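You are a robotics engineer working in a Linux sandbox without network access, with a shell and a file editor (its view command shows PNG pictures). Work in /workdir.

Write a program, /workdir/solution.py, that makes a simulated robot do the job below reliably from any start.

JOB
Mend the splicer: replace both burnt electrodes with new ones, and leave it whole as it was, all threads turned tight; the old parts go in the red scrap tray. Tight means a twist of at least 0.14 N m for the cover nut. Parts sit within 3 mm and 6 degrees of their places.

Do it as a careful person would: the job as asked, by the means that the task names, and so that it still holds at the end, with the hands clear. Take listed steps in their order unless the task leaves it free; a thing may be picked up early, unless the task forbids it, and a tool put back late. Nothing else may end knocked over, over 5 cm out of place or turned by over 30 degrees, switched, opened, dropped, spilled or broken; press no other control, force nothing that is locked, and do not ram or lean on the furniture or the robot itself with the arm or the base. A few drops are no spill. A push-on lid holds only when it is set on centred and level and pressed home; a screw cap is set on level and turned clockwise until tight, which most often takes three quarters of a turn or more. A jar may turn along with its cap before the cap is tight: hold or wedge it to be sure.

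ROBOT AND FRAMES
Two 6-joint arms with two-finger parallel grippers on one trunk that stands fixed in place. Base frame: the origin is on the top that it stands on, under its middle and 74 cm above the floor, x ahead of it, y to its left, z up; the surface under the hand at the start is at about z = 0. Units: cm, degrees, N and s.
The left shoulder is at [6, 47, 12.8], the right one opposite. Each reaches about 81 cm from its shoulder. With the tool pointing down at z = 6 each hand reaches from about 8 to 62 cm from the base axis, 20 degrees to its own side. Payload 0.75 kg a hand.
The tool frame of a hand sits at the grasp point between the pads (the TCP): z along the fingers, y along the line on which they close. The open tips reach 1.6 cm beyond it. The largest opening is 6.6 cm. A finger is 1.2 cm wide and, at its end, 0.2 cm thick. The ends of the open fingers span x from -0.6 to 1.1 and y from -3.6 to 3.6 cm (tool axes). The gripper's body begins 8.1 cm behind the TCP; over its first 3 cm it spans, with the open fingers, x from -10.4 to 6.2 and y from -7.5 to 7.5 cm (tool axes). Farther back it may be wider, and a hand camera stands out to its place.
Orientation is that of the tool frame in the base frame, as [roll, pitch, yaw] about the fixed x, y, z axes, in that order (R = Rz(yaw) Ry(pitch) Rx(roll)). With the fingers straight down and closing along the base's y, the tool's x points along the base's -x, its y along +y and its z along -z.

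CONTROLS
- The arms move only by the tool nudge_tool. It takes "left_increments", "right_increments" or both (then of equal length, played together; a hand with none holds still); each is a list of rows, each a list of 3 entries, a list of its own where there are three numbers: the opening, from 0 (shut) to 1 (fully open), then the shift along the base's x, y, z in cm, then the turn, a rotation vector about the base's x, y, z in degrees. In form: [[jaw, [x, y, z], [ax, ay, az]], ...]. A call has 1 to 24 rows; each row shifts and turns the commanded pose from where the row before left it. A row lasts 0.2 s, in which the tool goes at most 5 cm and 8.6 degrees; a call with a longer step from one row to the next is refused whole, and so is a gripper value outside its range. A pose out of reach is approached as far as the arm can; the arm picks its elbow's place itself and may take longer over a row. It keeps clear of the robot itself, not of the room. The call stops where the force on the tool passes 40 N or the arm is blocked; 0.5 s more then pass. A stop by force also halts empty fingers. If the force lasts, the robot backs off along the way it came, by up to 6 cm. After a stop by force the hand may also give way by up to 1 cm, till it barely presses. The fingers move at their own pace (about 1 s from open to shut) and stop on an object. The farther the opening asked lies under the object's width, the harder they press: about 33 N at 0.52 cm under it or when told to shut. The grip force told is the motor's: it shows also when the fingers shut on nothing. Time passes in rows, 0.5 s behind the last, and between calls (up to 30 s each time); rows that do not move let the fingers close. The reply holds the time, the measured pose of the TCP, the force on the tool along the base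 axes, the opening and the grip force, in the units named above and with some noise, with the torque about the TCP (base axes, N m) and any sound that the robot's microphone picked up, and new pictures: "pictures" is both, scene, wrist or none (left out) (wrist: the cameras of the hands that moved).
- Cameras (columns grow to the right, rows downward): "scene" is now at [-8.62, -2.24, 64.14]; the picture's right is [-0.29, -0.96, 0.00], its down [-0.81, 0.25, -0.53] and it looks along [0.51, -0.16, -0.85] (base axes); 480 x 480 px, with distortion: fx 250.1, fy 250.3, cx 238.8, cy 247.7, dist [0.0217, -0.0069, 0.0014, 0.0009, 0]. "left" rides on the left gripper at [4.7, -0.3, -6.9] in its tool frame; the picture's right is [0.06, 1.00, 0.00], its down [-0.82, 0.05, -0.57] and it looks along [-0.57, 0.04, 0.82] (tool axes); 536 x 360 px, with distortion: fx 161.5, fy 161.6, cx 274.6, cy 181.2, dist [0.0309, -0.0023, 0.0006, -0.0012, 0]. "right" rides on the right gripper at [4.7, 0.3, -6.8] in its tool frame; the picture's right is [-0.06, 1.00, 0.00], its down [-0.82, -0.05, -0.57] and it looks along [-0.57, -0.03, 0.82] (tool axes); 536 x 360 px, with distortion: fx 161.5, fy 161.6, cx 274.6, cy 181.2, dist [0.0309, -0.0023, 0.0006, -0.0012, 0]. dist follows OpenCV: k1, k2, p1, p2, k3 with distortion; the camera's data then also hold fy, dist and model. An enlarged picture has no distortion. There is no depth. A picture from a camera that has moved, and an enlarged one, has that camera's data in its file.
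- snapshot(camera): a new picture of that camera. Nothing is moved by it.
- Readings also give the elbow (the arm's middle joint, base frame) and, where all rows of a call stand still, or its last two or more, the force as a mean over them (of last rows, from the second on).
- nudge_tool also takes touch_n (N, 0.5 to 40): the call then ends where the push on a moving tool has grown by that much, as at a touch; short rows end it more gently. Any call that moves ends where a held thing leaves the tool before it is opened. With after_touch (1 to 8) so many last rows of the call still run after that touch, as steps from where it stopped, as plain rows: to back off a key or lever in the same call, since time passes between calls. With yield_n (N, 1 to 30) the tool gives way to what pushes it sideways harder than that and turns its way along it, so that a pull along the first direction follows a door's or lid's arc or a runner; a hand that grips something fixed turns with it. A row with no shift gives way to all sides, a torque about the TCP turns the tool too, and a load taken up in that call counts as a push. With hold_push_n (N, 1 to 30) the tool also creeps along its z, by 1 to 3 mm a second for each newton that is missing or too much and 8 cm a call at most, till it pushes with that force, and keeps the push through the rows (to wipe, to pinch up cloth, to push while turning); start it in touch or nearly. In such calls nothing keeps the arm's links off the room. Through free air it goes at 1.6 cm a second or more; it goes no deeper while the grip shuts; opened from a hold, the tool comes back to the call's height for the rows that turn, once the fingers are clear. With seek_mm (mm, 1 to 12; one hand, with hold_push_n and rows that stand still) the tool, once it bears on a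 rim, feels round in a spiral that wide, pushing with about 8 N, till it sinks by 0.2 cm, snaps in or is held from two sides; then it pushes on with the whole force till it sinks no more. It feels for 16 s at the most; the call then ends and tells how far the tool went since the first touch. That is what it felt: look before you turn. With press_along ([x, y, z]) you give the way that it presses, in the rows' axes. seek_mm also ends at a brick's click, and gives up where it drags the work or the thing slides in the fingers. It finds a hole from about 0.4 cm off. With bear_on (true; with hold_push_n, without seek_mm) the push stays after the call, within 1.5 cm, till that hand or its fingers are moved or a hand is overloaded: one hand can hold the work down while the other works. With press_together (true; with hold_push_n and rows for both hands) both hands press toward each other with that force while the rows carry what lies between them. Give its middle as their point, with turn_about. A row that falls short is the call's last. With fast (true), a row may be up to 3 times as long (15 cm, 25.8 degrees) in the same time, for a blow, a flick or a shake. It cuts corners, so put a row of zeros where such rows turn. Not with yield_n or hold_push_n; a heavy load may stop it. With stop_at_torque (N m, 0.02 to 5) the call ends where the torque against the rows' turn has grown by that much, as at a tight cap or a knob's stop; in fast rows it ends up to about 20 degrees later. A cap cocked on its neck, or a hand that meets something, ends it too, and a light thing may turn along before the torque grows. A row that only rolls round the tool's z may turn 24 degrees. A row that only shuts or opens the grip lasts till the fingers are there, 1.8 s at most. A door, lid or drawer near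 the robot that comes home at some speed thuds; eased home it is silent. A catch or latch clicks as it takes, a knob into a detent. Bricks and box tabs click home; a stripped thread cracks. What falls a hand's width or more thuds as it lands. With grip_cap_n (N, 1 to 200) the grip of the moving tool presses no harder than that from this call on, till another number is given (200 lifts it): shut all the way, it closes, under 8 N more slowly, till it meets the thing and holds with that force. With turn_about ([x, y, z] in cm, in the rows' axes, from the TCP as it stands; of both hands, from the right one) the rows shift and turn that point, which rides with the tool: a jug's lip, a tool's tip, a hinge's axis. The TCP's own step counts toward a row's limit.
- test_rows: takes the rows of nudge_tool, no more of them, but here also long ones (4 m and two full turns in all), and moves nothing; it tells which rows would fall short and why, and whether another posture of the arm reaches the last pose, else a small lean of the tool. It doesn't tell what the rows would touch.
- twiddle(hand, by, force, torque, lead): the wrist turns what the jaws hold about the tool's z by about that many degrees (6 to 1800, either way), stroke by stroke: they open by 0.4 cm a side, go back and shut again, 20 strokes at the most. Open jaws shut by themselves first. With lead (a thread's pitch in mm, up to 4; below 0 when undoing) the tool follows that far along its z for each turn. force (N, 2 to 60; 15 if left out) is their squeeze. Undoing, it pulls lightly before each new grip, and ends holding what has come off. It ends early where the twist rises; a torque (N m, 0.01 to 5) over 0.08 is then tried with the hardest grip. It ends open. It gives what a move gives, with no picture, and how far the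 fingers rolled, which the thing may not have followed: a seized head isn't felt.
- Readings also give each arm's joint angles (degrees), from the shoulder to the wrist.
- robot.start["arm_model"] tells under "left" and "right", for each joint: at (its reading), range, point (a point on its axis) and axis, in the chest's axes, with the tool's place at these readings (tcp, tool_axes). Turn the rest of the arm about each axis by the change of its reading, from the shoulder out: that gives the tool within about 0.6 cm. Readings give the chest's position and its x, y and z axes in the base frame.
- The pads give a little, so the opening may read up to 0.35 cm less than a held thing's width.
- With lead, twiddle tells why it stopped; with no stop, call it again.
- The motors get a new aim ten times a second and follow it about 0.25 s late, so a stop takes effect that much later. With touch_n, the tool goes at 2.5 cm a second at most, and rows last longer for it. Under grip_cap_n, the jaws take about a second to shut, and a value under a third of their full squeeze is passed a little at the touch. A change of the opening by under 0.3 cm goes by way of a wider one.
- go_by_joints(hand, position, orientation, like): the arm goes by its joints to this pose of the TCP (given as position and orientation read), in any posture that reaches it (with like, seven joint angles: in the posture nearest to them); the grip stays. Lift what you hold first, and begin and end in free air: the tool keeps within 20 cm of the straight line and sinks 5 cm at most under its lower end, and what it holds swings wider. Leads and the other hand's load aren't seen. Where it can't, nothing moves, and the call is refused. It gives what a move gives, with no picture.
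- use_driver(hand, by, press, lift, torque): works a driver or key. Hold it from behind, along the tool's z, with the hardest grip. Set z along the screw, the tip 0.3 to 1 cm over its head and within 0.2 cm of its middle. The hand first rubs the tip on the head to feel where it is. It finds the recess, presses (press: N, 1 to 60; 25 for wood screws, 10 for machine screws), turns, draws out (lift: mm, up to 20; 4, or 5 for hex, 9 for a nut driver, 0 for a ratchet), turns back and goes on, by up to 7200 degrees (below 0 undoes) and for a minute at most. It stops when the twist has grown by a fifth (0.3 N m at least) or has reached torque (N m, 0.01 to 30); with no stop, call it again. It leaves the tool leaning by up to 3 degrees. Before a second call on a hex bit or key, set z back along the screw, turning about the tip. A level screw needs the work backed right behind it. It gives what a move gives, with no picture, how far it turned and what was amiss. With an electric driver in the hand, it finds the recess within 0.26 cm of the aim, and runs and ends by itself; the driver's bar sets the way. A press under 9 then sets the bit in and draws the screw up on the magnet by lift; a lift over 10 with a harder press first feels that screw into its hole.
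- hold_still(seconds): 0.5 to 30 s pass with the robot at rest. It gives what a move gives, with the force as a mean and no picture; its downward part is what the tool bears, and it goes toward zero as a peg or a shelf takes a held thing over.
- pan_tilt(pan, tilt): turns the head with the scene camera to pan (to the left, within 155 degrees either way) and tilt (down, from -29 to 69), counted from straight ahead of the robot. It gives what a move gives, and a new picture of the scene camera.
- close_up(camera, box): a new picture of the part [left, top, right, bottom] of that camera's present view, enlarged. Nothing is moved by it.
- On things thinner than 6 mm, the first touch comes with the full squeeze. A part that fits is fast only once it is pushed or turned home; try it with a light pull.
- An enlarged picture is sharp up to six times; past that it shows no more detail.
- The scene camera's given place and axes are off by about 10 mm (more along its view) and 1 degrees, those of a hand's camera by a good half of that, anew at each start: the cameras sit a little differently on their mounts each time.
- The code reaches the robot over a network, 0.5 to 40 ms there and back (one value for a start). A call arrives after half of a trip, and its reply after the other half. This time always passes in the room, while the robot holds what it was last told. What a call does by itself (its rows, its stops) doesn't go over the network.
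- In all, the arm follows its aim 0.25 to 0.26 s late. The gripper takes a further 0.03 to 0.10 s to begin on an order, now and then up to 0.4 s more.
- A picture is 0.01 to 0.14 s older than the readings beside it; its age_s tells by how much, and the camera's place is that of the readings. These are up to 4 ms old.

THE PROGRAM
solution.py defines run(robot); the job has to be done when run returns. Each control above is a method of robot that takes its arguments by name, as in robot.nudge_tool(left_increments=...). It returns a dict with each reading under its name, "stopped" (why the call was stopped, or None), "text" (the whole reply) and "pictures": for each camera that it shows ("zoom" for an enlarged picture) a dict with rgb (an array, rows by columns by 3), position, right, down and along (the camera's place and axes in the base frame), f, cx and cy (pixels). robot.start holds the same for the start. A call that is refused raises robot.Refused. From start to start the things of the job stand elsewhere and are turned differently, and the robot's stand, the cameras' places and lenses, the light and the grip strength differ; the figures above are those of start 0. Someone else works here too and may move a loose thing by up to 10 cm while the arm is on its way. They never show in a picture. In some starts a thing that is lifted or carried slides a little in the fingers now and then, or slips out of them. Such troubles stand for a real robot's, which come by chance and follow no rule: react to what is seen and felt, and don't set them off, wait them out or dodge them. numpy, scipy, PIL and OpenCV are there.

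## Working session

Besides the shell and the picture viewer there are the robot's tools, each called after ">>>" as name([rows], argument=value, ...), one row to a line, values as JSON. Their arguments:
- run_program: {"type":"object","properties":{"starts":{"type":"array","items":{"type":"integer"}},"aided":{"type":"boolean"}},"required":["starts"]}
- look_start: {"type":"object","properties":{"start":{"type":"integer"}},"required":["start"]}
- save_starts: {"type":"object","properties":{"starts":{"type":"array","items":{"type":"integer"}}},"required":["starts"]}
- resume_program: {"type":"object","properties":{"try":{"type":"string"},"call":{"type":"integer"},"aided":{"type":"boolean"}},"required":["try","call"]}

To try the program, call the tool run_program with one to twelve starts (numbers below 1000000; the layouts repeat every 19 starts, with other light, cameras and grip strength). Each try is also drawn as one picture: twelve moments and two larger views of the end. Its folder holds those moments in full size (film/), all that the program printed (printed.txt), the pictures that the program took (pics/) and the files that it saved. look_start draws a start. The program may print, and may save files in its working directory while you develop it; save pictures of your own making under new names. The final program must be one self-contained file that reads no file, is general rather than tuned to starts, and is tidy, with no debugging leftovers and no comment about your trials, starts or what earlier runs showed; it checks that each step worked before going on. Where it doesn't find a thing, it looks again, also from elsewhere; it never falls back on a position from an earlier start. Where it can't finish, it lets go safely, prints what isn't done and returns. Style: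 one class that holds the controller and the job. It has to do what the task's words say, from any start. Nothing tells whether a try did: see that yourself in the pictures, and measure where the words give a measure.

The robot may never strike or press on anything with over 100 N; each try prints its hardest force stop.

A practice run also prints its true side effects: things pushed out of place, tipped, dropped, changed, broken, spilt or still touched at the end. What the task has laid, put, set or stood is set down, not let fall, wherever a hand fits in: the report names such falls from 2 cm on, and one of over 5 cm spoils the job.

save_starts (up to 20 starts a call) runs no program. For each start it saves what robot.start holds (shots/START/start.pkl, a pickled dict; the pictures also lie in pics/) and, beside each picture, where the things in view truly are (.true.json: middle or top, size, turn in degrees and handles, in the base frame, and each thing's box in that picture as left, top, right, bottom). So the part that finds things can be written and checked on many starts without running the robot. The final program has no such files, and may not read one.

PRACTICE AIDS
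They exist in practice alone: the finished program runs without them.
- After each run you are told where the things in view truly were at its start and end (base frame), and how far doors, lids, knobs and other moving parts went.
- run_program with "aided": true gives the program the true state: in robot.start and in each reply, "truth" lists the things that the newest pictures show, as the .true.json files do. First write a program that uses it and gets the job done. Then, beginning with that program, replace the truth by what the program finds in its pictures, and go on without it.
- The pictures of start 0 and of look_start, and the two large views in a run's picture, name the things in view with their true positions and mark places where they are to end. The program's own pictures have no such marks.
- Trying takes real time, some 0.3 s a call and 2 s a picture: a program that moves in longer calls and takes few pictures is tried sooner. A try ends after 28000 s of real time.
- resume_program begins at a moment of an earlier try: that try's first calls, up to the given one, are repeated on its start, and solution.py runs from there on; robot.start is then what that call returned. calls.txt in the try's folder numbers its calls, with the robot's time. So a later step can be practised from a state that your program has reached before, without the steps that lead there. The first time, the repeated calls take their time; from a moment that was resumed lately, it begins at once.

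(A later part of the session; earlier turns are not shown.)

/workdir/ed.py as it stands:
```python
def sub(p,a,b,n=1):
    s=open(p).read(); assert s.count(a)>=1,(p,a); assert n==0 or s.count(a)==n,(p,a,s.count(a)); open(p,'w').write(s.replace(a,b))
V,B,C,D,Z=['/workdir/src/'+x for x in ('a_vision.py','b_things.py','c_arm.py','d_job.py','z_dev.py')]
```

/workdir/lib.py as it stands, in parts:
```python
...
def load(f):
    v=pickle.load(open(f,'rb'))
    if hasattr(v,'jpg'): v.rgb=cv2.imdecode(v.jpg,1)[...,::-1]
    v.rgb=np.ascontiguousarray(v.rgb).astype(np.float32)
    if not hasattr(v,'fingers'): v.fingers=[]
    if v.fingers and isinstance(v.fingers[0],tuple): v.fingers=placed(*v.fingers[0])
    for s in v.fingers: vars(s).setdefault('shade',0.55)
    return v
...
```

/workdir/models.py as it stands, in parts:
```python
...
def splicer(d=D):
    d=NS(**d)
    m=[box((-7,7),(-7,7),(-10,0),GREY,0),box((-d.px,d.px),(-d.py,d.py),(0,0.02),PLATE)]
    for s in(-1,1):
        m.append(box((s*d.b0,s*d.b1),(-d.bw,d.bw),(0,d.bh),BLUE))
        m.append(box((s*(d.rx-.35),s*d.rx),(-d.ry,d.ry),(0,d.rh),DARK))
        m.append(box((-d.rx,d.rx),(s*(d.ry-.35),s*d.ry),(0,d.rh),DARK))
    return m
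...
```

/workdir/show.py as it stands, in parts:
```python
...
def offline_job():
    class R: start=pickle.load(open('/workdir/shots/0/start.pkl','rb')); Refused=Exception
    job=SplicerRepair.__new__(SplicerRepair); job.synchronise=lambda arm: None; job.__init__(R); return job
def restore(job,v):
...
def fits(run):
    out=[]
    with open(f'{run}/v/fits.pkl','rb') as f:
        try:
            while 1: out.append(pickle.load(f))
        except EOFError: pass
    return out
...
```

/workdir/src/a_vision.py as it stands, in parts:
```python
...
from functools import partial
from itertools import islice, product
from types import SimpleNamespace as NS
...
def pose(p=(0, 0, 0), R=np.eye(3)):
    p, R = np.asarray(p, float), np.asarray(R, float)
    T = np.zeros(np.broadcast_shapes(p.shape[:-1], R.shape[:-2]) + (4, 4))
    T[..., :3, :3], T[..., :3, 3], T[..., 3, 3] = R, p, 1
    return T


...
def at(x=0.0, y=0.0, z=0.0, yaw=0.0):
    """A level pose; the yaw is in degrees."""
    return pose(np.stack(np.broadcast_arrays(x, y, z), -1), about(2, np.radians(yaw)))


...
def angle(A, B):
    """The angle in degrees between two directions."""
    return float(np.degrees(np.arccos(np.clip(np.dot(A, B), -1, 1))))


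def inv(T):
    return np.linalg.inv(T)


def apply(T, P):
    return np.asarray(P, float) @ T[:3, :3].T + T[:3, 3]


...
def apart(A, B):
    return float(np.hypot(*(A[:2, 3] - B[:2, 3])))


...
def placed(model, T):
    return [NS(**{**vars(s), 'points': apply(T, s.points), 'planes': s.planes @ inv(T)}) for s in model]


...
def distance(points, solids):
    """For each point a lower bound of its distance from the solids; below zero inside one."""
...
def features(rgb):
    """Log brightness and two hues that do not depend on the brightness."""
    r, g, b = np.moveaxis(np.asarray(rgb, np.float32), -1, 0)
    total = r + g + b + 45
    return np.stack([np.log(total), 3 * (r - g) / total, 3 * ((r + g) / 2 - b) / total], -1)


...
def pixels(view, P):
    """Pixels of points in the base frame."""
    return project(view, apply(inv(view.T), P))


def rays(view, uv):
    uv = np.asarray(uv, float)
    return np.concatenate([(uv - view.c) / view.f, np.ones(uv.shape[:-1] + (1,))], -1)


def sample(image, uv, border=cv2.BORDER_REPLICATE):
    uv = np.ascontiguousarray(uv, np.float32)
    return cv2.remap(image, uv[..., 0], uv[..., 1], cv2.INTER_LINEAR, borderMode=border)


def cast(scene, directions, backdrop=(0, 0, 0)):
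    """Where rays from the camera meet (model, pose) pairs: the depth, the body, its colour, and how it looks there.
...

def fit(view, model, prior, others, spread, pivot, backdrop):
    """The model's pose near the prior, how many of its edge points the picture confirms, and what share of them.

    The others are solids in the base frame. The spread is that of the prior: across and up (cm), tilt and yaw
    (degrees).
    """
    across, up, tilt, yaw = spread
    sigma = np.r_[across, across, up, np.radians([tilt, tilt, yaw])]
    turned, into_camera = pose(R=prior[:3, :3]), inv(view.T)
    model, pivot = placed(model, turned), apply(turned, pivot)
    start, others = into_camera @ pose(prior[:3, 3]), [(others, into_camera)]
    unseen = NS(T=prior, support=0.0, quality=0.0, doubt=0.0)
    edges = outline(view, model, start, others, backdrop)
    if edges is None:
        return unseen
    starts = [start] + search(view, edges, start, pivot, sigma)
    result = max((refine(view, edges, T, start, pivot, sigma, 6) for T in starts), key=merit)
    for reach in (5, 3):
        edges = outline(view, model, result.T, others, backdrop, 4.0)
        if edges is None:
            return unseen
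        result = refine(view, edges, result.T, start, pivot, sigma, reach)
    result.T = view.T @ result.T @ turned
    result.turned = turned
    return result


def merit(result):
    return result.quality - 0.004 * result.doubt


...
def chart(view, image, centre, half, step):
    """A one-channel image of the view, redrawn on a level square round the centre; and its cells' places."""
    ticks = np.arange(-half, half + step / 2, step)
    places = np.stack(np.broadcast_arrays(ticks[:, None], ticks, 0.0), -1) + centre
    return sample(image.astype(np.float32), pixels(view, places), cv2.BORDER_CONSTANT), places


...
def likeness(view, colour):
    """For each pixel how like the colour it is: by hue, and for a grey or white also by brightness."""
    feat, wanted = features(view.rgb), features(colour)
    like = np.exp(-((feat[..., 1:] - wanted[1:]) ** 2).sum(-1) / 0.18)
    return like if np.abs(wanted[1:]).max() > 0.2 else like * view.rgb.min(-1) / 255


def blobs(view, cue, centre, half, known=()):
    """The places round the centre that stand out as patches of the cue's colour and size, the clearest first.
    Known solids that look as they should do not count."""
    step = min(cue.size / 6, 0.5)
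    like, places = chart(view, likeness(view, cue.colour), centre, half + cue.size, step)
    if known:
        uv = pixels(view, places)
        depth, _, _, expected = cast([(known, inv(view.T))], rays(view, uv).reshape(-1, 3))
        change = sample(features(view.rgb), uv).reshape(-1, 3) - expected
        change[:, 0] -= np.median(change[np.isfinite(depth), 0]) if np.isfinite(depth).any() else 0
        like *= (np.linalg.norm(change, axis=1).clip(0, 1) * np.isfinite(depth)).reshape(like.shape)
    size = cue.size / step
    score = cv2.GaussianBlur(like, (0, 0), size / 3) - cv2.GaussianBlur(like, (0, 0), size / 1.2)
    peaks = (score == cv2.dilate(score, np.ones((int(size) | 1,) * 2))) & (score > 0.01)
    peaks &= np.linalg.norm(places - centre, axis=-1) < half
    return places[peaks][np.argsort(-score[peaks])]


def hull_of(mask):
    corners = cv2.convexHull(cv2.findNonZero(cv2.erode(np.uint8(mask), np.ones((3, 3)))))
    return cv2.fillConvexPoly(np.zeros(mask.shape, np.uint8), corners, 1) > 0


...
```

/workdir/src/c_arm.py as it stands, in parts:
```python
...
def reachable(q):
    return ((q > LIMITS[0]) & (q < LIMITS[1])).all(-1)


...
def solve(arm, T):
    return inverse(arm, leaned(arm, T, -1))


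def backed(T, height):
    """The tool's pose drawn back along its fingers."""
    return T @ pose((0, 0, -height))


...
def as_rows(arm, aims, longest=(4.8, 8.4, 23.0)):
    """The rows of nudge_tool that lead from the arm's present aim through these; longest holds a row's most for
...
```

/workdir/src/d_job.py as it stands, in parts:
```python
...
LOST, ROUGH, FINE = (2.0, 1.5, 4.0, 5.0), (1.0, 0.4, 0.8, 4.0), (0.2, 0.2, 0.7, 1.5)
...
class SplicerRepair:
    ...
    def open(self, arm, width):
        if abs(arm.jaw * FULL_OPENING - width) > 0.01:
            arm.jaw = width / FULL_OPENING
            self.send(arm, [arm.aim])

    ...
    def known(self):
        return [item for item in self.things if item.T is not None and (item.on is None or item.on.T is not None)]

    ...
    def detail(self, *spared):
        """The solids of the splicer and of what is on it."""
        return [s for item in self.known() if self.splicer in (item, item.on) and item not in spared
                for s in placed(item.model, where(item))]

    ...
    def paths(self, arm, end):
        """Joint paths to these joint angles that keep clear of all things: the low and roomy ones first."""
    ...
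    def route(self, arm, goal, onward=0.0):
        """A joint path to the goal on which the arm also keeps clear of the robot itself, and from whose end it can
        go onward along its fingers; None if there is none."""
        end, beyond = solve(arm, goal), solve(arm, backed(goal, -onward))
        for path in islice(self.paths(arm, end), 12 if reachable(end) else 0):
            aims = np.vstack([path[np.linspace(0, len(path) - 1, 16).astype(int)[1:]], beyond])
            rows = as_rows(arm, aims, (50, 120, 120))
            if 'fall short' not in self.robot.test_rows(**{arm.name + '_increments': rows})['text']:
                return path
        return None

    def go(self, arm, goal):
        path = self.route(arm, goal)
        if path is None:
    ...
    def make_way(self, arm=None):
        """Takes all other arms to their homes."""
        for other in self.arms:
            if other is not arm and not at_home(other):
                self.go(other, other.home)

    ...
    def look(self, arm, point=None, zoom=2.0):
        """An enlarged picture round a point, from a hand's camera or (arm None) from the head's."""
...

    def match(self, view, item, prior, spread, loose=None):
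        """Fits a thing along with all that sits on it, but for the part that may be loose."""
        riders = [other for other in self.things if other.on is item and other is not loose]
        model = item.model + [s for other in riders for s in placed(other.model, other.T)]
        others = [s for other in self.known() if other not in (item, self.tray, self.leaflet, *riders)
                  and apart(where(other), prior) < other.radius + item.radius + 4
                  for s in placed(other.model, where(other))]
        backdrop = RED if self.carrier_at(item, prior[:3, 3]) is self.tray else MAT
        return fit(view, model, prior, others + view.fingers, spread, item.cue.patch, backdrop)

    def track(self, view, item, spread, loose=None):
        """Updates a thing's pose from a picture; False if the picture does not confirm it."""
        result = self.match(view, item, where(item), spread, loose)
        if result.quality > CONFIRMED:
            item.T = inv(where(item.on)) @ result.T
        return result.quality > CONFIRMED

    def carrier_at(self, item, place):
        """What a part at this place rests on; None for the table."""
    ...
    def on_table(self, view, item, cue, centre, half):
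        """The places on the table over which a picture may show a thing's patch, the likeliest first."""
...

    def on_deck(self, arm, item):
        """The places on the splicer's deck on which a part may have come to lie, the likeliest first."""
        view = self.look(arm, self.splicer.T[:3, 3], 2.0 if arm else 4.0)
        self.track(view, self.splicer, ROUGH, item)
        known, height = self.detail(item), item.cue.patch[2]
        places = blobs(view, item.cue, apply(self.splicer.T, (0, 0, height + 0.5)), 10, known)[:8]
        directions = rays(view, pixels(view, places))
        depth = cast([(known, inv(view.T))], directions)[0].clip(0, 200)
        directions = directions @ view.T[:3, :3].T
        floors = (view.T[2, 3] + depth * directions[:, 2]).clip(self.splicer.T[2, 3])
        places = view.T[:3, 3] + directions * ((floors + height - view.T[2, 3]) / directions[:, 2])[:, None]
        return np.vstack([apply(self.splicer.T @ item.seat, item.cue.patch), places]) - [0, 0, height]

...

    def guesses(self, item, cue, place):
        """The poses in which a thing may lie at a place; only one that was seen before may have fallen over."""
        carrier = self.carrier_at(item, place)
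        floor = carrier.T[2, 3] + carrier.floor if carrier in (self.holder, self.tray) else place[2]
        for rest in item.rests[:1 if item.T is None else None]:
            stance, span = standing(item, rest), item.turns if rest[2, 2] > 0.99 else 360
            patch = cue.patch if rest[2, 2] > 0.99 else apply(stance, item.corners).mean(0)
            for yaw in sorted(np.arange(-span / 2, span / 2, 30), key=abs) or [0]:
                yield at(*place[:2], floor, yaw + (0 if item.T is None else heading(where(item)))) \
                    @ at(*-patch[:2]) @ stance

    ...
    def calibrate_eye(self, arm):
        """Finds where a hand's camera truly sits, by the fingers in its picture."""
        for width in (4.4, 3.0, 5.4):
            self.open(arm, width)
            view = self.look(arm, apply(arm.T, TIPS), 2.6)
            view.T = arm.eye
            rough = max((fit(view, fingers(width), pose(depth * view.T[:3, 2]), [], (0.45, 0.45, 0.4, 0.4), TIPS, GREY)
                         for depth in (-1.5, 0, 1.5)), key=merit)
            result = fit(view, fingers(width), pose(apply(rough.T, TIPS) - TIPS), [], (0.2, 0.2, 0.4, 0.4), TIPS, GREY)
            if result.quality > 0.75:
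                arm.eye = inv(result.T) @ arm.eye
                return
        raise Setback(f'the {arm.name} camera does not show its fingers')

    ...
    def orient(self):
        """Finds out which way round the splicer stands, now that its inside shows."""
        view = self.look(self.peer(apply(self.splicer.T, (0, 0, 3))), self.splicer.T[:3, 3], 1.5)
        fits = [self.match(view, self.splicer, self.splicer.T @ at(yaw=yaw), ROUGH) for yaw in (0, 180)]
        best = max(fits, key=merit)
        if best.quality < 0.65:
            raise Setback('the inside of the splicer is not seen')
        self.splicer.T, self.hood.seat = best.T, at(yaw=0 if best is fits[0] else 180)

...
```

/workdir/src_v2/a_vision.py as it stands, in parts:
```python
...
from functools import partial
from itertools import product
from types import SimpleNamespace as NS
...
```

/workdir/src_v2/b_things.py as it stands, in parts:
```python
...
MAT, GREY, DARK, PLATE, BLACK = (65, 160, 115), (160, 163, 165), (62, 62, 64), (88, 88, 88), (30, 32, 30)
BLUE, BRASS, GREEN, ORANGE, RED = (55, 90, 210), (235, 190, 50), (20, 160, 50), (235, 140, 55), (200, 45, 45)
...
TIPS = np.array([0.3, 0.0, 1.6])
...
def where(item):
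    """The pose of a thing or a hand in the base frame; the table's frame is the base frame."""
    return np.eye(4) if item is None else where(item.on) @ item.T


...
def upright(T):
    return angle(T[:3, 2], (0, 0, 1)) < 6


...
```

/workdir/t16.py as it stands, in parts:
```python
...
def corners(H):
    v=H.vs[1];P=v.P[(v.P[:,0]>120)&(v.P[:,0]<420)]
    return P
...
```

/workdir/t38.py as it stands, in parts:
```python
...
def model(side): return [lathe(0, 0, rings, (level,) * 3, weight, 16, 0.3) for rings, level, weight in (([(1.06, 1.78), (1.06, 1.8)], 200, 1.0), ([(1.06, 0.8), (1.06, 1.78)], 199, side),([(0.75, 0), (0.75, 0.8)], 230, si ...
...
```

```bash
cd /workdir && python3 - <<'E'
from ed import *
sub(D,"""        end, beyond = solve(arm, goal), solve(arm, backed(goal, -onward))
        for path in islice(self.paths(arm, end), 12 if reachable(end) else 0):
            aims = np.vstack([path[np.linspace(0, len(path) - 1, 16).astype(int)[1:]], beyond])
            rows = as_rows(arm, aims, (50, 120, 120))
            if 'fall short' not in self.robot.test_rows(**{arm.name + '_increments': rows})['text']:
                return path
        return None
""","""        end, beyond = solve(arm, goal), solve(arm, backed(goal, -onward))
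        for path in self.paths(arm, end) if reachable(end) else ():
            aims = np.vstack([path[np.linspace(0, len(path) - 1, 16).astype(int)[1:]], beyond])
            verdict = self.robot.test_rows(**{arm.name + '_increments': as_rows(arm, aims, (50, 120, 120))})['text']
            if 'fall short' not in verdict:
                return path
            if 'no clear posture' in verdict:
                break
        return None
""")
sub(V,"from itertools import islice, product","from itertools import product")
sub(D,"if best.quality < 0.65:","if best.quality < 0.78:")
sub(V,'''def merit(result):''','''def novelty(view, model, T, others, backdrop):
    """The share of a model's silhouette in which the picture is unlike what it would show without the model."""
    into_camera, uv = inv(view.T), pixels(view, apply(T, np.vstack([s.points for s in model])))
    ticks = np.linspace(-0.4, 1.4, 40)
    grid = (uv.min(0) + np.ptp(uv, axis=0) * np.stack(np.meshgrid(ticks, ticks), -1)).clip(0, view.size - 1)
    directions = rays(view, grid).reshape(-1, 3)
    depth, _, _, expected = cast([(others, into_camera)], directions, backdrop)
    covered = cast([(model, into_camera @ T)], directions)[0] < depth
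    change = features(sample(view.rgb, grid)).reshape(-1, 3) - expected
    change[:, 0] -= np.median(change[~covered, 0])
    return (np.linalg.norm(change[covered], axis=1) > 0.45).sum() / max(covered.sum(), 120)


def merit(result):''')
E
cat > t45.py <<'E'
# novelty of recorded fits of loose parts, against the truth
from show import *
KIND={'nut':'cover nut','cover':'electrode cover','burnt electrode':'burnt electrode','new electrode':'new electrode','bridge':'mirror bridge','hood':'wind hood'}
def kind(n): return [v for k,v in KIND.items() if n.endswith(k)][0]
def around(job,view,item,prior):
    others=[s for other in job.known() if other not in (item,job.tray,job.leaflet) and apart(where(other),prior)<other.radius+item.radius+4 for s in placed(other.model,where(other))]
    return others+view.fingers, RED if job.carrier_at(item,prior[:3,3]) is job.tray else MAT
if __name__=='__main__':
  job=offline_job()
  for run in sys.argv[1:]:
    run='runs/'+run; F=[f for f in fits(run) if f[3][3] in (12,8) and f[6]>.55 and f[1] not in('splicer','scrap tray','electrode holder')]
    last=None
    for n in sorted({f[0] for f in F}):
        v=load(f'{run}/v/{n:03d}.pkl'); names=restore(job,v); seen=[]
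        for _,name,prior,spread,loose,T,q in sorted([f for f in F if f[0]==n],key=lambda f:-f[6]):
            it=names[name]
            if spread[2]<5 and upright(T): continue
            c=apply(T,it.corners.mean(0))
            if any(np.linalg.norm(c-s)<1 for s in seen): continue
            seen.append(c)
            r=job.match(v,it,prior,spread)
            tr=[np.array(t['centre']) for t in v.truth or [] if t['name']==kind(name)]
            d=min([np.linalg.norm(c-t) for t in tr]+[99])
            print(run[5:],n,'H' if not v.arm else 'w',name[:14],'q %.2f/%.2f sup %5.1f nov %.2f'%(q,r.quality,r.support,novelty(v,it.model,T,*around(job,v,it,T))),'d %.1f'%d,c,'tilt %.0f'%angle(T[:3,2],(0,0,1)))
E
python3 t45.py 042_start50 038_start46 038_start43 038_start47 2>&1 | head -120
```

```text
042_start50 50 H first new elec q 0.62/0.62 sup  22.8 nov 0.97 d 1.9 [47.1   8.94  1.93] tilt 90
042_start50 56 H mirror bridge q 0.83/0.81 sup  83.2 nov 0.94 d 0.5 [ 38.46 -53.01   0.32] tilt 180
042_start50 56 H mirror bridge q 0.73/0.70 sup  66.5 nov 0.79 d 1.6 [ 38.32 -54.37   0.53] tilt 179
042_start50 59 H first cover nu q 0.86/0.85 sup  27.7 nov 0.10 d 7.6 [ 45.2  -18.08  10.47] tilt 110
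042_start50 59 H first cover nu q 0.67/0.63 sup  24.9 nov 0.19 d 6.6 [ 45.44 -16.72  10.12] tilt 85
042_start50 62 w first cover nu q 0.91/0.81 sup  14.4 nov 0.07 d 8.8 [ 46.43 -19.11  11.15] tilt 89
042_start50 62 w first cover nu q 0.82/0.77 sup  27.0 nov 0.14 d 7.1 [ 46.45 -17.36  11.87] tilt 100
042_start50 63 w first cover nu q 0.62/0.63 sup  32.8 nov 0.13 d 7.4 [ 45.73 -17.97  12.06] tilt 93
042_start50 64 w first cover nu q 0.70/0.67 sup   6.6 nov 0.13 d 8.2 [ 46.12 -18.73  12.03] tilt 97
042_start50 73 H first new elec q 0.65/0.58 sup  20.8 nov 0.97 d 1.9 [47.09  8.95  1.94] tilt 90
042_start50 75 H second new ele q 0.56/0.45 sup  17.1 nov 0.96 d 2.3 [38.89  9.71  1.94] tilt 90
042_start50 79 H mirror bridge q 0.86/0.84 sup  86.2 nov 0.94 d 0.5 [ 38.44 -53.     0.34] tilt 180
042_start50 79 H mirror bridge q 0.73/0.72 sup  68.5 nov 0.78 d 1.6 [ 38.31 -54.36   0.54] tilt 179
042_start50 82 H first cover nu q 0.76/0.73 sup  28.0 nov 0.23 d 6.4 [ 45.91 -16.47  10.69] tilt 113
042_start50 82 H first cover nu q 0.67/0.63 sup  21.4 nov 0.23 d 6.6 [ 45.13 -16.8    9.95] tilt 54
042_start50 82 H first cover nu q 0.56/0.86 sup  28.0 nov 0.16 d 7.2 [ 45.27 -17.66  10.6 ] tilt 114
042_start50 83 H first cover nu q 0.84/0.69 sup  10.4 nov 0.40 d 5.0 [ 38.74 -12.53  10.72] tilt 55
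042_start50 83 H first cover nu q 0.73/0.60 sup   2.3 nov 0.46 d 5.3 [ 38.94 -13.68  10.63] tilt 179
042_start50 83 H first cover nu q 0.71/0.97 sup  31.2 nov 0.28 d 2.9 [ 40.68 -10.55  14.13] tilt 1
042_start50 83 H first cover nu q 0.67/0.27 sup  10.3 nov 0.34 d 5.9 [ 38.76 -14.96  11.47] tilt 67
042_start50 83 H first cover nu q 0.62/0.66 sup  18.4 nov 0.22 d 6.7 [ 37.2  -13.91  10.98] tilt 114
042_start50 83 H first cover nu q 0.59/0.48 sup  20.9 nov 0.74 d 3.9 [ 39.81 -13.02  11.98] tilt 80
042_start50 83 H first cover nu q 0.58/0.51 sup  21.4 nov 0.21 d 7.1 [ 36.01 -11.26  11.73] tilt 84
042_start50 83 H first cover nu q 0.56/0.61 sup  23.4 nov 0.78 d 5.0 [ 38.16 -11.63  13.15] tilt 62
042_start50 84 H first cover nu q 0.63/0.67 sup  23.3 nov 0.20 d 23.5 [46.58  9.05  1.  ] tilt 90
042_start50 85 H first cover nu q 0.60/0.64 sup  22.7 nov 0.25 d 24.0 [38.47  9.43  1.04] tilt 90
042_start50 86 H first cover nu q 0.78/0.37 sup  15.4 nov 0.08 d 9.0 [ 39.28 -19.09  10.96] tilt 111
042_start50 86 H first cover nu q 0.58/0.59 sup  23.4 nov 0.27 d 7.5 [ 40.02 -17.69  10.92] tilt 106
042_start50 87 H first cover nu q 0.75/0.72 sup   9.2 nov 0.06 d 34.1 [43.91 21.22  1.66] tilt 67
042_start50 88 H first cover nu q 0.70/0.73 sup  25.3 nov 0.05 d 29.4 [48.18 15.56  1.37] tilt 90
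042_start50 88 H first cover nu q 0.63/0.68 sup  17.6 nov 0.03 d 28.5 [48.83 14.54  1.48] tilt 90
042_start50 89 H first cover nu q 0.80/0.65 sup  23.4 nov 0.06 d 5.2 [42.49 -6.66 10.01] tilt 51
042_start50 89 H first cover nu q 0.76/0.86 sup  31.0 nov 0.21 d 3.9 [43.36 -7.49 11.28] tilt 117
042_start50 89 H first cover nu q 0.66/0.61 sup  16.4 nov 0.10 d 5.9 [42.82 -5.58 10.51] tilt 90
042_start50 89 H first cover nu q 0.58/0.58 sup  24.4 nov 0.17 d 4.1 [42.46 -7.42 10.85] tilt 76
042_start50 90 H first cover nu q 0.82/0.79 sup  27.7 nov 0.09 d 27.9 [44.15 14.53  1.55] tilt 90
042_start50 90 H first cover nu q 0.62/0.53 sup  18.8 nov 0.06 d 26.8 [44.22 13.33  1.6 ] tilt 67
042_start50 91 H first cover nu q 0.68/0.55 sup  22.9 nov 0.18 d 10.4 [ 35.6  -18.09  11.06] tilt 103
042_start50 91 H first cover nu q 0.65/0.42 sup  15.5 nov 0.13 d 11.8 [ 34.94 -19.5   11.46] tilt 90
042_start50 91 H first cover nu q 0.57/0.63 sup  22.0 nov 0.05 d 12.4 [ 33.94 -19.27  10.62] tilt 7
042_start50 92 H first cover nu q 0.70/0.66 sup  20.4 nov 0.11 d 33.6 [48.09 20.18  1.33] tilt 90
042_start50 92 H first cover nu q 0.58/0.61 sup   9.8 nov 0.07 d 34.6 [48.32 21.25  1.6 ] tilt 67
042_start50 95 H first cover nu q 0.86/0.31 sup  12.4 nov 0.27 d 6.9 [36.91 -8.68 10.79] tilt 105
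042_start50 98 w first cover nu q 0.77/0.75 sup  32.6 nov 0.74 d 4.6 [ 38.62 -10.98  13.45] tilt 104
042_start50 98 w first cover nu q 0.70/0.72 sup  17.9 nov 0.27 d 6.0 [ 37.19 -12.29  12.75] tilt 72
042_start50 99 w first cover nu q 0.77/0.87 sup  34.5 nov 0.23 d 2.5 [ 41.83 -11.67  14.73] tilt 5
042_start50 99 w first cover nu q 0.72/0.71 sup  27.3 nov 0.84 d 3.9 [ 39.22 -11.05  12.07] tilt 92
042_start50 99 w first cover nu q 0.65/0.62 sup   4.7 nov 0.54 d 4.1 [ 39.58 -12.64  11.31] tilt 179
042_start50 99 w first cover nu q 0.63/0.42 sup  18.8 nov 0.16 d 3.6 [ 40.65 -11.17  15.2 ] tilt 62
042_start50 99 w first cover nu q 0.55/0.48 sup  19.4 nov 0.59 d 2.9 [ 40.45 -12.22  12.4 ] tilt 65
042_start50 100 w first cover nu q 0.67/0.63 sup  12.8 nov 1.00 d 20.8 [ 25.76 -10.55   1.19] tilt 67
042_start50 100 w first cover nu q 0.60/0.59 sup  23.7 nov 0.87 d 20.0 [ 26.73 -11.16   1.04] tilt 90
042_start50 101 w first cover nu q 0.87/0.00 sup   0.0 nov 0.42 d 5.0 [ 40.24 -15.19  11.96] tilt 95
042_start50 101 w first cover nu q 0.65/0.52 sup  27.7 nov 0.48 d 3.6 [ 41.54 -14.3   12.76] tilt 82
042_start50 101 w first cover nu q 0.58/0.55 sup  21.9 nov 0.46 d 3.7 [ 40.36 -13.4   11.85] tilt 78
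042_start50 102 w first cover nu q 0.80/0.83 sup  39.3 nov 0.31 d 2.2 [ 42.84 -11.97  14.57] tilt 5
042_start50 103 w first cover nu q 0.72/0.72 sup  40.7 nov 0.31 d 1.8 [ 43.05 -11.89  14.26] tilt 6
042_start50 112 H first new elec q 0.69/0.40 sup  14.7 nov 0.97 d 1.9 [47.09  8.95  1.93] tilt 90
042_start50 114 H second new ele q 0.59/0.50 sup  18.8 nov 0.96 d 2.3 [38.9   9.73  1.94] tilt 90
042_start50 118 H mirror bridge q 0.83/0.82 sup  84.5 nov 0.96 d 0.5 [ 38.47 -53.03   0.3 ] tilt 180
042_start50 118 H mirror bridge q 0.73/0.70 sup  66.5 nov 0.79 d 1.6 [ 38.31 -54.35   0.55] tilt 179
042_start50 121 H first cover nu q 0.89/0.87 sup  31.1 nov 0.29 d 2.9 [ 40.62 -10.59  14.06] tilt 6
042_start50 124 w first cover nu q 0.72/0.74 sup  25.4 nov 0.18 d 2.5 [ 42.27 -11.74  14.84] tilt 3
042_start50 125 w first cover nu q 0.86/0.68 sup  21.3 nov 0.22 d 4.8 [ 40.24 -14.83  11.72] tilt 69
042_start50 125 w first cover nu q 0.79/0.75 sup  31.0 nov 0.74 d 4.1 [ 39.04 -11.15  13.35] tilt 92
042_start50 125 w first cover nu q 0.70/0.65 sup  16.3 nov 0.35 d 3.9 [ 39.72 -12.8   11.76] tilt 69
042_start50 125 w first cover nu q 0.70/0.55 sup  22.3 nov 0.76 d 3.4 [ 39.71 -11.12  12.2 ] tilt 94
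042_start50 125 w first cover nu q 0.70/0.73 sup  32.7 nov 0.04 d 6.1 [ 37.09 -10.85  13.41] tilt 70
042_start50 125 w first cover nu q 0.62/0.70 sup  29.8 nov 0.71 d 2.7 [ 42.28 -13.65  12.19] tilt 90
042_start50 125 w first cover nu q 0.61/0.57 sup  23.3 nov 0.16 d 5.3 [ 38.11 -12.8   12.86] tilt 70
042_start50 126 w first cover nu q 0.70/0.48 sup  16.1 nov 0.77 d 4.9 [ 40.29 -15.03  11.68] tilt 69
042_start50 136 H first new elec q 0.66/0.66 sup  23.8 nov 0.97 d 1.9 [47.08  8.93  1.95] tilt 90
042_start50 142 H mirror bridge q 0.84/0.85 sup  86.9 nov 0.95 d 0.5 [ 38.48 -53.04   0.29] tilt 180
042_start50 142 H mirror bridge q 0.73/0.76 sup  72.5 nov 0.79 d 1.6 [ 38.31 -54.36   0.54] tilt 179
042_start50 145 H first cover nu q 1.00/0.99 sup  31.8 nov 0.28 d 2.9 [ 40.68 -10.52  14.06] tilt 4
042_start50 145 H first cover nu q 0.68/0.59 sup  23.4 nov 0.48 d 4.7 [ 38.79 -12.21  11.03] tilt 22
042_start50 145 H first cover nu q 0.68/0.45 sup   1.9 nov 0.41 d 5.4 [ 38.91 -13.79  10.62] tilt 177
042_start50 145 H first cover nu q 0.68/0.44 sup  16.7 nov 0.71 d 4.9 [ 38.17 -11.13  12.96] tilt 68
042_start50 145 H first cover nu q 0.67/0.69 sup  23.3 nov 0.33 d 5.9 [ 38.77 -14.93  11.55] tilt 68
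042_start50 145 H first cover nu q 0.64/0.44 sup  20.4 nov 0.45 d 5.8 [ 37.4  -11.96  12.65] tilt 23
042_start50 145 H first cover nu q 0.63/0.65 sup  21.2 nov 0.76 d 4.0 [ 39.58 -12.79  11.73] tilt 66
042_start50 145 H first cover nu q 0.58/0.61 sup  26.6 nov 0.33 d 6.4 [ 36.78 -11.22  11.42] tilt 85
042_start50 145 H first cover nu q 0.56/0.57 sup  19.7 nov 0.20 d 6.8 [ 37.23 -14.09  11.  ] tilt 116
042_start50 148 w first cover nu q 0.73/0.64 sup  24.7 nov 0.17 d 2.4 [ 42.3  -11.71  14.82] tilt 2
042_start50 149 w first cover nu q 0.78/0.67 sup  29.7 nov 0.05 d 6.1 [ 37.04 -10.78  13.23] tilt 68
042_start50 149 w first cover nu q 0.72/0.83 sup  26.8 nov 0.37 d 3.4 [ 40.22 -12.65  11.77] tilt 61
042_start50 149 w first cover nu q 0.67/0.68 sup  16.4 nov 0.18 d 5.2 [ 38.07 -12.4   12.95] tilt 67
042_start50 149 w first cover nu q 0.66/0.64 sup  22.1 nov 0.62 d 3.3 [ 39.82 -11.47  12.12] tilt 74
042_start50 149 w first cover nu q 0.56/0.49 sup  18.7 nov 0.28 d 4.0 [ 40.31 -13.84  11.67] tilt 52
042_start50 150 w first cover nu q 0.88/0.88 sup  18.6 nov 0.33 d 3.3 [ 45.25 -13.05  11.04] tilt 74
042_start50 151 w first cover nu q 0.64/0.64 sup  32.3 nov 0.11 d 5.7 [ 37.54 -10.62  13.78] tilt 61
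042_start50 152 w first cover nu q 0.55/0.67 sup  45.6 nov 0.11 d 6.6 [36.89 -9.53 14.12] tilt 62
042_start50 161 H first new elec q 0.62/0.70 sup  24.8 nov 0.97 d 1.9 [47.12  8.94  1.93] tilt 90
042_start50 167 H mirror bridge q 0.83/0.82 sup  83.8 nov 0.95 d 0.5 [ 38.44 -52.99   0.34] tilt 179
042_start50 167 H mirror bridge q 0.73/0.71 sup  67.5 nov 0.79 d 1.6 [ 38.31 -54.35   0.55] tilt 179
042_start50 170 H first cover nu q 0.94/0.00 sup   0.0 nov 0.24 d 3.2 [ 40.41 -10.79  14.37] tilt 86
042_start50 170 H first cover nu q 0.78/0.38 sup  15.3 nov 0.40 d 6.5 [ 36.6  -11.39  12.18] tilt 104
042_start50 170 H first cover nu q 0.71/0.64 sup  27.7 nov 0.37 d 3.2 [40.23 -9.89 13.29] tilt 63
042_start50 170 H first cover nu q 0.66/0.54 sup  23.6 nov 0.46 d 5.8 [ 37.41 -11.93  12.67] tilt 19
042_start50 170 H first cover nu q 0.65/0.62 sup  23.7 nov 0.77 d 5.1 [ 38.15 -12.27  13.27] tilt 64
042_start50 170 H first cover nu q 0.62/0.42 sup  16.1 nov 0.48 d 3.8 [ 39.44 -11.72  13.34] tilt 101
042_start50 170 H first cover nu q 0.60/0.47 sup  17.4 nov 0.24 d 6.3 [ 37.03 -12.85  12.26] tilt 66
042_start50 173 w first cover nu q 0.74/0.83 sup  31.0 nov 0.21 d 2.2 [ 42.31 -11.64  14.59] tilt 5
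042_start50 173 w first cover nu q 0.64/0.51 sup  20.9 nov 0.43 d 2.8 [ 43.15 -13.01  14.68] tilt 65
042_start50 174 w first cover nu q 0.79/0.58 sup  25.9 nov 0.71 d 2.5 [ 41.89 -13.25  12.32] tilt 83
042_start50 174 w first cover nu q 0.78/0.56 sup   4.2 nov 0.31 d 3.8 [ 39.88 -12.92  11.61] tilt 90
042_start50 174 w first cover nu q 0.77/0.63 sup  23.3 nov 0.25 d 4.4 [ 40.71 -14.69  11.84] tilt 70
042_start50 174 w first cover nu q 0.74/0.06 sup   2.5 nov 0.68 d 4.1 [ 39.11 -11.52  13.24] tilt 92
042_start50 174 w first cover nu q 0.67/0.67 sup  29.9 nov 0.73 d 3.5 [ 39.66 -11.2   12.1 ] tilt 93
042_start50 174 w first cover nu q 0.66/0.00 sup   0.0 nov 0.24 d 5.5 [ 37.73 -12.45  12.86] tilt 70
042_start50 174 w first cover nu q 0.64/0.37 sup  11.7 nov 0.66 d 3.6 [ 42.31 -14.63  12.23] tilt 80
042_start50 174 w first cover nu q 0.60/0.69 sup  23.1 nov 0.50 d 2.7 [ 40.66 -12.2   12.25] tilt 63
042_start50 175 w first cover nu q 0.94/0.93 sup  20.0 nov 0.32 d 3.4 [ 45.29 -13.18  10.99] tilt 72
042_start50 175 w first cover nu q 0.55/0.50 sup  10.2 nov 0.36 d 2.1 [ 44.67 -11.59  11.36] tilt 76
042_start50 184 H first new elec q 0.59/0.44 sup  16.0 nov 0.97 d 1.9 [47.11  8.94  1.94] tilt 90
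042_start50 190 H mirror bridge q 0.83/0.83 sup  84.8 nov 0.95 d 0.5 [ 38.44 -52.99   0.35] tilt 179
042_start50 190 H mirror bridge q 0.73/0.76 sup  72.5 nov 0.79 d 1.6 [ 38.31 -54.35   0.55] tilt 179
042_start50 193 H first cover nu q 1.00/0.97 sup  29.5 nov 0.30 d 2.9 [ 40.68 -10.5   14.07] tilt 3
042_start50 196 w first cover nu q 0.71/0.69 sup  26.1 nov 0.21 d 2.5 [ 42.28 -11.75  14.83] tilt 1
042_start50 197 w first cover nu q 0.85/0.86 sup  21.5 nov 0.29 d 4.7 [ 40.43 -14.9   11.73] tilt 76
```

```bash
cd /workdir && python3 t45.py 038_start46 038_start43 038_start47 2>&1 | awk '$8>0.45 || $12<1.5' | grep -v -e "mirror bridge" -e "new ele" | awk '{print}' | head -70
```

```text
(no output)
```

```bash
cd /workdir && python3 t45.py 038_start46 2>&1 | tail -5; python3 - <<'E'
from show import *
from collections import Counter
for r in ('038_start46','038_start43','038_start47'):
    print(Counter((f[1],f[3]) for f in fits('runs/'+r) if f[3][2]>3 and f[3][0]<1))
E
grep -n "SETBACK" runs/038_start46/log.txt | cut -c1-170
```

```text
Counter()
Counter()
Counter()
141:  91  126  197    SETBACK in follow left (3, 6) 0.45 : the left hand did not get to where it was sent
171: 114  154  253    SETBACK in put way(left cost 1.5 grasp [ 0.19  0.08 -0.15  0.42] to None [  0.  20. -90.]) mirror bridge : the mirror bridge did not come to rest at
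758: 793 1097 1407      SETBACK in shut left second cover nut : the fingers did not get hold of the second cover nut
788: 813 1121 1444    SETBACK in pick way(left cost 2.3 grasp [0.88 0.   0.   0.  ] to splicer [ 1.8 -2.7  0. ]) second cover nut : the second cover nut is not seen in th
819: 834 1145 1477    SETBACK in pick way(left cost 2.3 grasp [0.88 0.   0.   0.  ] to splicer [ 1.8 -2.7  0. ]) second cover nut : the second cover nut is not seen in th
850: 855 1168 1508    SETBACK in pick way(left cost 2.3 grasp [0.88 0.   0.   0.  ] to splicer [ 1.8 -2.7  0. ]) second cover nut : the second cover nut is not seen in th
882: 876 1191 1539    SETBACK in pick way(left cost 2.3 grasp [0.88 0.   0.   0.  ] to splicer [ 1.8 -2.7  0. ]) second cover nut : the second cover nut is not seen in th
913: 897 1214 1571    SETBACK in pick way(left cost 2.3 grasp [0.88 0.   0.   0.  ] to splicer [ 1.8 -2.7  0. ]) second cover nut : the second cover nut is not seen in th
945: 918 1238 1605    SETBACK in pick way(left cost 2.3 grasp [0.88 0.   0.   0.  ] to splicer [ 1.8 -2.7  0. ]) second cover nut : the second cover nut is not seen in th
976:    if _S.setbacks > MAXSET: log('SETBACK in', text, ':', e); raise SystemError('too many setbacks')
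```

```bash
cd /workdir && python3 - <<'E'
from ed import *
sub(V,'''    """The share of a model's silhouette in which the picture is unlike what it would show without the model."""
''','''    """How much more of a model's silhouette than of its surroundings is unlike what the picture would show without
    the model; from -1 to 1."""
''')
sub(V,'''    change[:, 0] -= np.median(change[~covered, 0])
    return (np.linalg.norm(change[covered], axis=1) > 0.45).sum() / max(covered.sum(), 120)
''','''    change[:, 0] -= np.median(change[~covered, 0])
    unlike = np.linalg.norm(change, axis=1) > 0.45
    return unlike[covered].sum() / max(covered.sum(), 120) - unlike[~covered].mean()
''')
E
python3 t45.py 042_start50 > /tmp/n50.txt; grep "cover nu" /tmp/n50.txt | sed 's/first cover nu//' | awk '{split($5,a,"/"); if (a[1]*$9>0.22) print}' | head -40; grep -v "cover nu" /tmp/n50.txt | head -5
cat > t46.py <<'E'
from t45 import *
job=offline_job()
def probe(run,n,name,place):
    v=load(f'runs/{run}/v/{n:03d}.pkl'); names=restore(job,v); it=names[name]
    if it.T is None or it.on in job.arms: it.on=None; it.T=at()
    place=np.array(place,float)
    R=[job.match(v,it,p,(0.6,0.6,14.0,12.0) if place[2]>5 else (.57,.3,.8,12.)) for p in job.guesses(it,it.cue,place)]
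    for r in sorted(R,key=evidence)[::-1][:3]: print(run,n,'q %.2f sup %.1f nov %.2f'%(r.quality,r.support,novelty(v,it.model,r.T,*around(job,v,it,r.T))),apply(r.T,it.corners.mean(0)),'tilt %.0f'%angle(r.T[:3,2],(0,0,1)))
if __name__=='__main__':
    for n in (61,62): probe('042_start50',n,'first cover nut',(55.3,-20.2,0))
    for n in (136,145):
        v=load(f'runs/038_start46/v/{n:03d}.pkl'); c=[t for t in v.truth if t['name']=='cover nut']; print(c)
        c=max(c,key=lambda t:t['tilt'])['centre']; probe('038_start46',n,'second cover nut',(c[0],c[1],c[2]-1.07))
E
python3 t46.py
```

```text
042_start50 83 H  q 0.59/0.48 sup  20.9 nov 0.39 d 3.9 [ 39.81 -13.02  11.98] tilt 80
042_start50 83 H  q 0.56/0.61 sup  23.4 nov 0.40 d 5.0 [ 38.16 -11.63  13.15] tilt 62
042_start50 98 w  q 0.77/0.75 sup  32.6 nov 0.48 d 4.6 [ 38.62 -10.98  13.45] tilt 104
042_start50 99 w  q 0.72/0.71 sup  27.3 nov 0.53 d 3.9 [ 39.22 -11.05  12.07] tilt 92
042_start50 125 w  q 0.79/0.75 sup  31.0 nov 0.58 d 4.1 [ 39.04 -11.15  13.35] tilt 92
042_start50 125 w  q 0.70/0.55 sup  22.3 nov 0.54 d 3.4 [ 39.71 -11.12  12.2 ] tilt 94
042_start50 126 w  q 0.70/0.48 sup  16.1 nov 0.41 d 4.9 [ 40.29 -15.03  11.68] tilt 69
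042_start50 145 H  q 0.68/0.44 sup  16.7 nov 0.37 d 4.9 [ 38.17 -11.13  12.96] tilt 68
042_start50 145 H  q 0.63/0.65 sup  21.2 nov 0.36 d 4.0 [ 39.58 -12.79  11.73] tilt 66
042_start50 170 H  q 0.65/0.62 sup  23.7 nov 0.37 d 5.1 [ 38.15 -12.27  13.27] tilt 64
042_start50 174 w  q 0.74/0.06 sup   2.5 nov 0.40 d 4.1 [ 39.11 -11.52  13.24] tilt 92
042_start50 174 w  q 0.67/0.67 sup  29.9 nov 0.43 d 3.5 [ 39.66 -11.2   12.1 ] tilt 93
042_start50 209 w  q 0.81/0.85 sup  12.9 nov 0.36 d 7.5 [ 35.87 -12.06  10.8 ] tilt 66
042_start50 236 H  q 0.67/0.63 sup  24.0 nov 0.35 d 5.1 [ 38.02 -11.64  13.06] tilt 55
042_start50 251 w  q 0.70/0.71 sup  29.7 nov 0.54 d 4.2 [ 38.99 -11.43  13.33] tilt 89
042_start50 282 w  q 0.69/0.58 sup  24.0 nov 0.43 d 4.6 [ 38.53 -11.17  13.31] tilt 108
042_start50 290 w  q 0.93/0.85 sup  25.9 nov 0.34 d 8.2 [ 35.89 -14.66  11.36] tilt 101
042_start50 50 H first new elec q 0.62/0.62 sup  22.8 nov 0.90 d 1.9 [47.1   8.94  1.93] tilt 90
042_start50 56 H mirror bridge q 0.83/0.81 sup  83.2 nov 0.92 d 0.5 [ 38.46 -53.01   0.32] tilt 180
042_start50 56 H mirror bridge q 0.73/0.70 sup  66.5 nov 0.73 d 1.6 [ 38.32 -54.37   0.53] tilt 179
042_start50 73 H first new elec q 0.65/0.58 sup  20.8 nov 0.90 d 1.9 [47.09  8.95  1.94] tilt 90
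042_start50 75 H second new ele q 0.56/0.45 sup  17.1 nov 0.86 d 2.3 [38.89  9.71  1.94] tilt 90
042_start50 61 q 0.95 sup 11.6 nov 0.69 [ 55.05 -19.39   1.13] tilt 67
042_start50 61 q 0.78 sup 17.1 nov 0.64 [ 55.19 -20.26   1.03] tilt 90
042_start50 61 q 0.78 sup 17.1 nov 0.64 [ 55.19 -20.26   1.03] tilt 90
042_start50 62 q 0.79 sup 22.7 nov 0.59 [ 55.18 -20.29   1.04] tilt 90
042_start50 62 q 0.79 sup 22.7 nov 0.59 [ 55.18 -20.29   1.04] tilt 90
042_start50 62 q 0.76 sup 19.8 nov 0.72 [ 55.16 -20.15   1.11] tilt 0
[{'name': 'cover nut', 'centre': [20.3, 1.5, 11.1], 'size': [2.2, 2.2, 1.8], 'yaw': -26.0, 'tilt': 68, 'foot_top_z': [9.5, 12.7]}, {'name': 'cover nut', 'centre': [19.5, 3.4, 12.6], 'size': [2.2, 2.2, 1.8], 'yaw': -176.0, 'tilt': 0, 'foot_top_z': [11.7, 13.5]}]
038_start46 136 q 0.93 sup 17.7 nov -0.19 [19.93  1.18 11.02] tilt 73
038_start46 136 q 0.79 sup 16.5 nov 0.19 [20.58  2.56 11.35] tilt 86
038_start46 136 q 0.79 sup 16.5 nov 0.19 [20.58  2.56 11.35] tilt 86
[{'name': 'cover nut', 'centre': [20.3, 1.5, 11.1], 'size': [2.2, 2.2, 1.8], 'yaw': -26.0, 'tilt': 68, 'foot_top_z': [9.5, 12.7]}, {'name': 'cover nut', 'centre': [19.5, 3.4, 12.6], 'size': [2.2, 2.2, 1.8], 'yaw': -176.0, 'tilt': 0, 'foot_top_z': [11.7, 13.5]}]
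038_start46 145 q 0.84 sup 15.5 nov -0.04 [19.89  1.44 11.07] tilt 71
038_start46 145 q 0.62 sup 16.8 nov -0.01 [20.92  1.39 11.74] tilt 63
038_start46 145 q 0.67 sup 11.2 nov -0.21 [21.38  2.24 11.43] tilt 82
```

```bash
cd /workdir && python3 - <<'E'
from ed import *
s=open(V).read()
a=s.index('def blobs('); b=s.index('def hull_of(')
s=s[:a]+'''def peaks(score, size, least):
    """The indices of the cells that pass the least score and top all others within the size; the highest first."""
    rows, columns = np.nonzero((score == cv2.dilate(score, np.ones((int(size) | 1,) * 2))) & (score > least))
    order = np.argsort(-score[rows, columns])
    return rows[order], columns[order]


def blobs(view, cue, centre, half):
    """The places round the centre that stand out as patches of the cue's colour and size, the clearest first."""
    step = min(cue.size / 6, 0.5)
    like, places = chart(view, likeness(view, cue.colour), centre, half + cue.size, step)
    size = cue.size / step
    score = cv2.GaussianBlur(like, (0, 0), size / 3) - cv2.GaussianBlur(like, (0, 0), size / 1.2)
    places = places[peaks(score, size, 0.01)]
    return places[np.linalg.norm(places - centre, axis=-1) < half]


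def differences(before, after):
    """For each cell of two charts of features how far they differ, beyond what a slight shift would explain."""
    after = after - np.median(after - before, axis=(0, 1)).astype(np.float32)
    near = np.ones((3, 3))
    beyond = [np.maximum(A - cv2.dilate(B, near), cv2.erode(B, near) - A) for A, B in permutations((before, after))]
    return np.linalg.norm(np.max(beyond, axis=0).clip(0), axis=-1)


'''+s[b:]
s=s.replace("from itertools import product","from itertools import permutations, product")
open(V,'w').write(s)
s=open(D).read()
a=s.index('    def match(self'); b=s.index('    def track(self')
s=s[:a]+'''    def setting(self, view, item, T):
        """The solids near a thing at this pose, but for those that sit on it, and the colour behind them."""
        others = [s for other in self.known() if item not in (other, other.on) and other not in (self.tray, self.leaflet)
                  and apart(where(other), T) < other.radius + item.radius + 4
                  for s in placed(other.model, where(other))]
        return others + view.fingers, RED if self.carrier_at(item, T[:3, 3]) is self.tray else MAT

    def match(self, view, item, prior, spread, loose=None):
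        """Fits a thing along with all that sits on it, but for the part that may be loose."""
        model = item.model + [s for other in self.things if other.on is item and other is not loose
                              for s in placed(other.model, other.T)]
        return fit(view, model, prior, spread, item.cue.patch, *self.setting(view, item, prior))

'''+s[b:]
a=s.index('    def on_deck(self'); b=s.index('    def guesses(self')
s=s[:a]+'''    def chart_deck(self, item):
        """The deck as the head's camera sees it, redrawn on a grid that rides with the splicer; the cells of that
        grid in which the part shows; and the place of the camera in the splicer's frame."""
        self.make_way()
        view = self.look(None, self.splicer.T[:3, 3], 4.5)
        into_splicer = inv(self.match(view, self.splicer, self.splicer.T, ROUGH, item).T)
        view.T = into_splicer @ view.T
        uv = pixels(view, DECK_GRID)
        own = [(item.model, inv(view.T) @ item.T)] if item.on is self.splicer else []
        shown = np.isfinite(cast(own, rays(view, uv).reshape(-1, 3))[0]).reshape(uv.shape[:2])
        return NS(chart=sample(features(cv2.GaussianBlur(view.rgb, (0, 0), 1.0)), uv), shown=shown, view=view)

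    def on_deck(self, item):
        """The places on the deck at which something has turned up since the part was last at rest."""
        before, now = self.deck, self.chart_deck(item)
        changed = (differences(before.chart, now.chart) / 0.2).clip(0, 1)
        changed[cv2.dilate(np.uint8(before.shown), np.ones((7, 7))) > 0] = 0
        cells = DECK_GRID[peaks(cv2.GaussianBlur(changed, (0, 0), 5), 15, 0.25)][:5]
        eye, known = now.view.T[:3, 3], placed(self.detail(item), inv(self.splicer.T))
        places = []
        for cell in cells:
            line = np.linspace(cell + (eye - cell) * 4 / eye[2], cell - (eye - cell) * 0.4 / eye[2], 30)
            bearing = distance(line - [0, 0, item.corners[:, 2].max() / 2], known) < 0
            places += list(line[bearing][:1] - [0, 0, item.corners[:, 2].max() / 2])
        return apply(self.splicer.T, np.reshape(places, (-1, 3)))

    def candidates(self, view, item, cue, centre, half, leads):
        """The places round the centre at which a thing may stand, the likeliest first."""
        places = self.on_table(view, item, cue, centre, half)
        if item.T is not None:
            last = apply(where(item), cue.patch)
            last[2] = apply(where(item), item.corners)[:, 2].min() if item.on is self.splicer else 0.0
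            ranks = np.r_[np.arange(len(places)), 1.5] + np.r_[np.linalg.norm(places - last, axis=1).clip(0, 14), 0]
            places = np.vstack([places, last])[np.argsort(ranks)]
        places = np.vstack([*leads, places[:14]])
        if item in self.new and self.holder.T is not None:
            grid = list(product(np.linspace(-3.6, 3.6, 7), np.linspace(-3, 3, 6), [0]))
            places = np.vstack([places, apply(self.holder.T, grid)])
        return places[np.linalg.norm(places[:, :2] - centre[:2], axis=1) < half]

    def taken(self, item, place):
        """Whether another thing of the same kind is known to be at this place."""
        return any(other is not item and other.cue.size == item.cue.size
                   and np.linalg.norm(place - where(other)[:3, 3]) < 1.3 for other in self.known())

    def credible(self, view, item, result):
        """Whether a fit shows the thing itself, and not something else that is known."""
        if result.quality < (0.76 if item in self.new + self.burnt else 0.6) or self.taken(item, result.T[:3, 3]):
            return False
        if item.seat is None or self.carrier_at(item, result.T[:3, 3]) in (self.holder, self.splicer):
            return True
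        return novelty(view, item.model, result.T, *self.setting(view, item, result.T)) > 0.35

'''+s[b:]
open(D,'w').write(s)
sub(V,"def fit(view, model, prior, others, spread, pivot, backdrop):","def fit(view, model, prior, spread, pivot, others, backdrop):")
sub(D,"pose(depth * view.T[:3, 2]), [], (0.45, 0.45, 0.4, 0.4), TIPS, GREY)","pose(depth * view.T[:3, 2]), (0.45, 0.45, 0.4, 0.4), TIPS, [], GREY)")
sub(D,"- TIPS), [], (0.2, 0.2, 0.4, 0.4), TIPS, GREY)","- TIPS), (0.2, 0.2, 0.4, 0.4), TIPS, [], GREY)")
E
grep -n "def find" -A24 src/d_job.py
```

```text
431:    def find(self, arm, item, centre, half, spread=(0.4, 0.3, 0.8, 12.0)):
432-        """Searches round the centre for a thing, with a hand's camera or the head's; False if it is not seen."""
433-        wide, view, found = self.look(arm, centre, 1.0), None, []
434-        cue = self.hood.cue if self.hood.on is item else item.cue
435-        for place in self.candidates(arm, wide, item, cue, centre, half):
436-            if self.taken(item, place):
437-                continue
438-            if view is None or np.abs(pixels(view, place) / view.size - 0.5).max() > 0.18:
439-                width = wide.f * item.radius / np.linalg.norm(place - wide.T[:3, 3])
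440-                view = self.look(arm, place, np.clip(wide.size[1] / (3.5 * width), 1.0, 2.5 if arm else 6.0))
441-            doubts = (0.6, 0.6, 14.0, 12.0) if place[2] > 5 else (spread[0] + cue.size / 12, *spread[1:])
442-            results = [self.match(view, item, prior, doubts) for prior in self.guesses(item, cue, place)]
443-            found += [result for result in results if not self.taken(item, result.T[:3, 3])
444-                      and result.quality > (0.76 if item in self.new + self.burnt else 0.6)]
445-            if any(result.quality > 0.85 for result in found):
446-                break
447-        if found:
448-            T = max(found, key=evidence).T
449-            item.on = self.carrier_at(item, T[:3, 3])
450-            item.T = inv(where(item.on)) @ T
451-        return bool(found)
452-
453-    def vantage(self, arm, point, side=None):
454-        """A pose in free air from which a hand's camera sees the point, at best from this side; None if there is
455-        none."""
```

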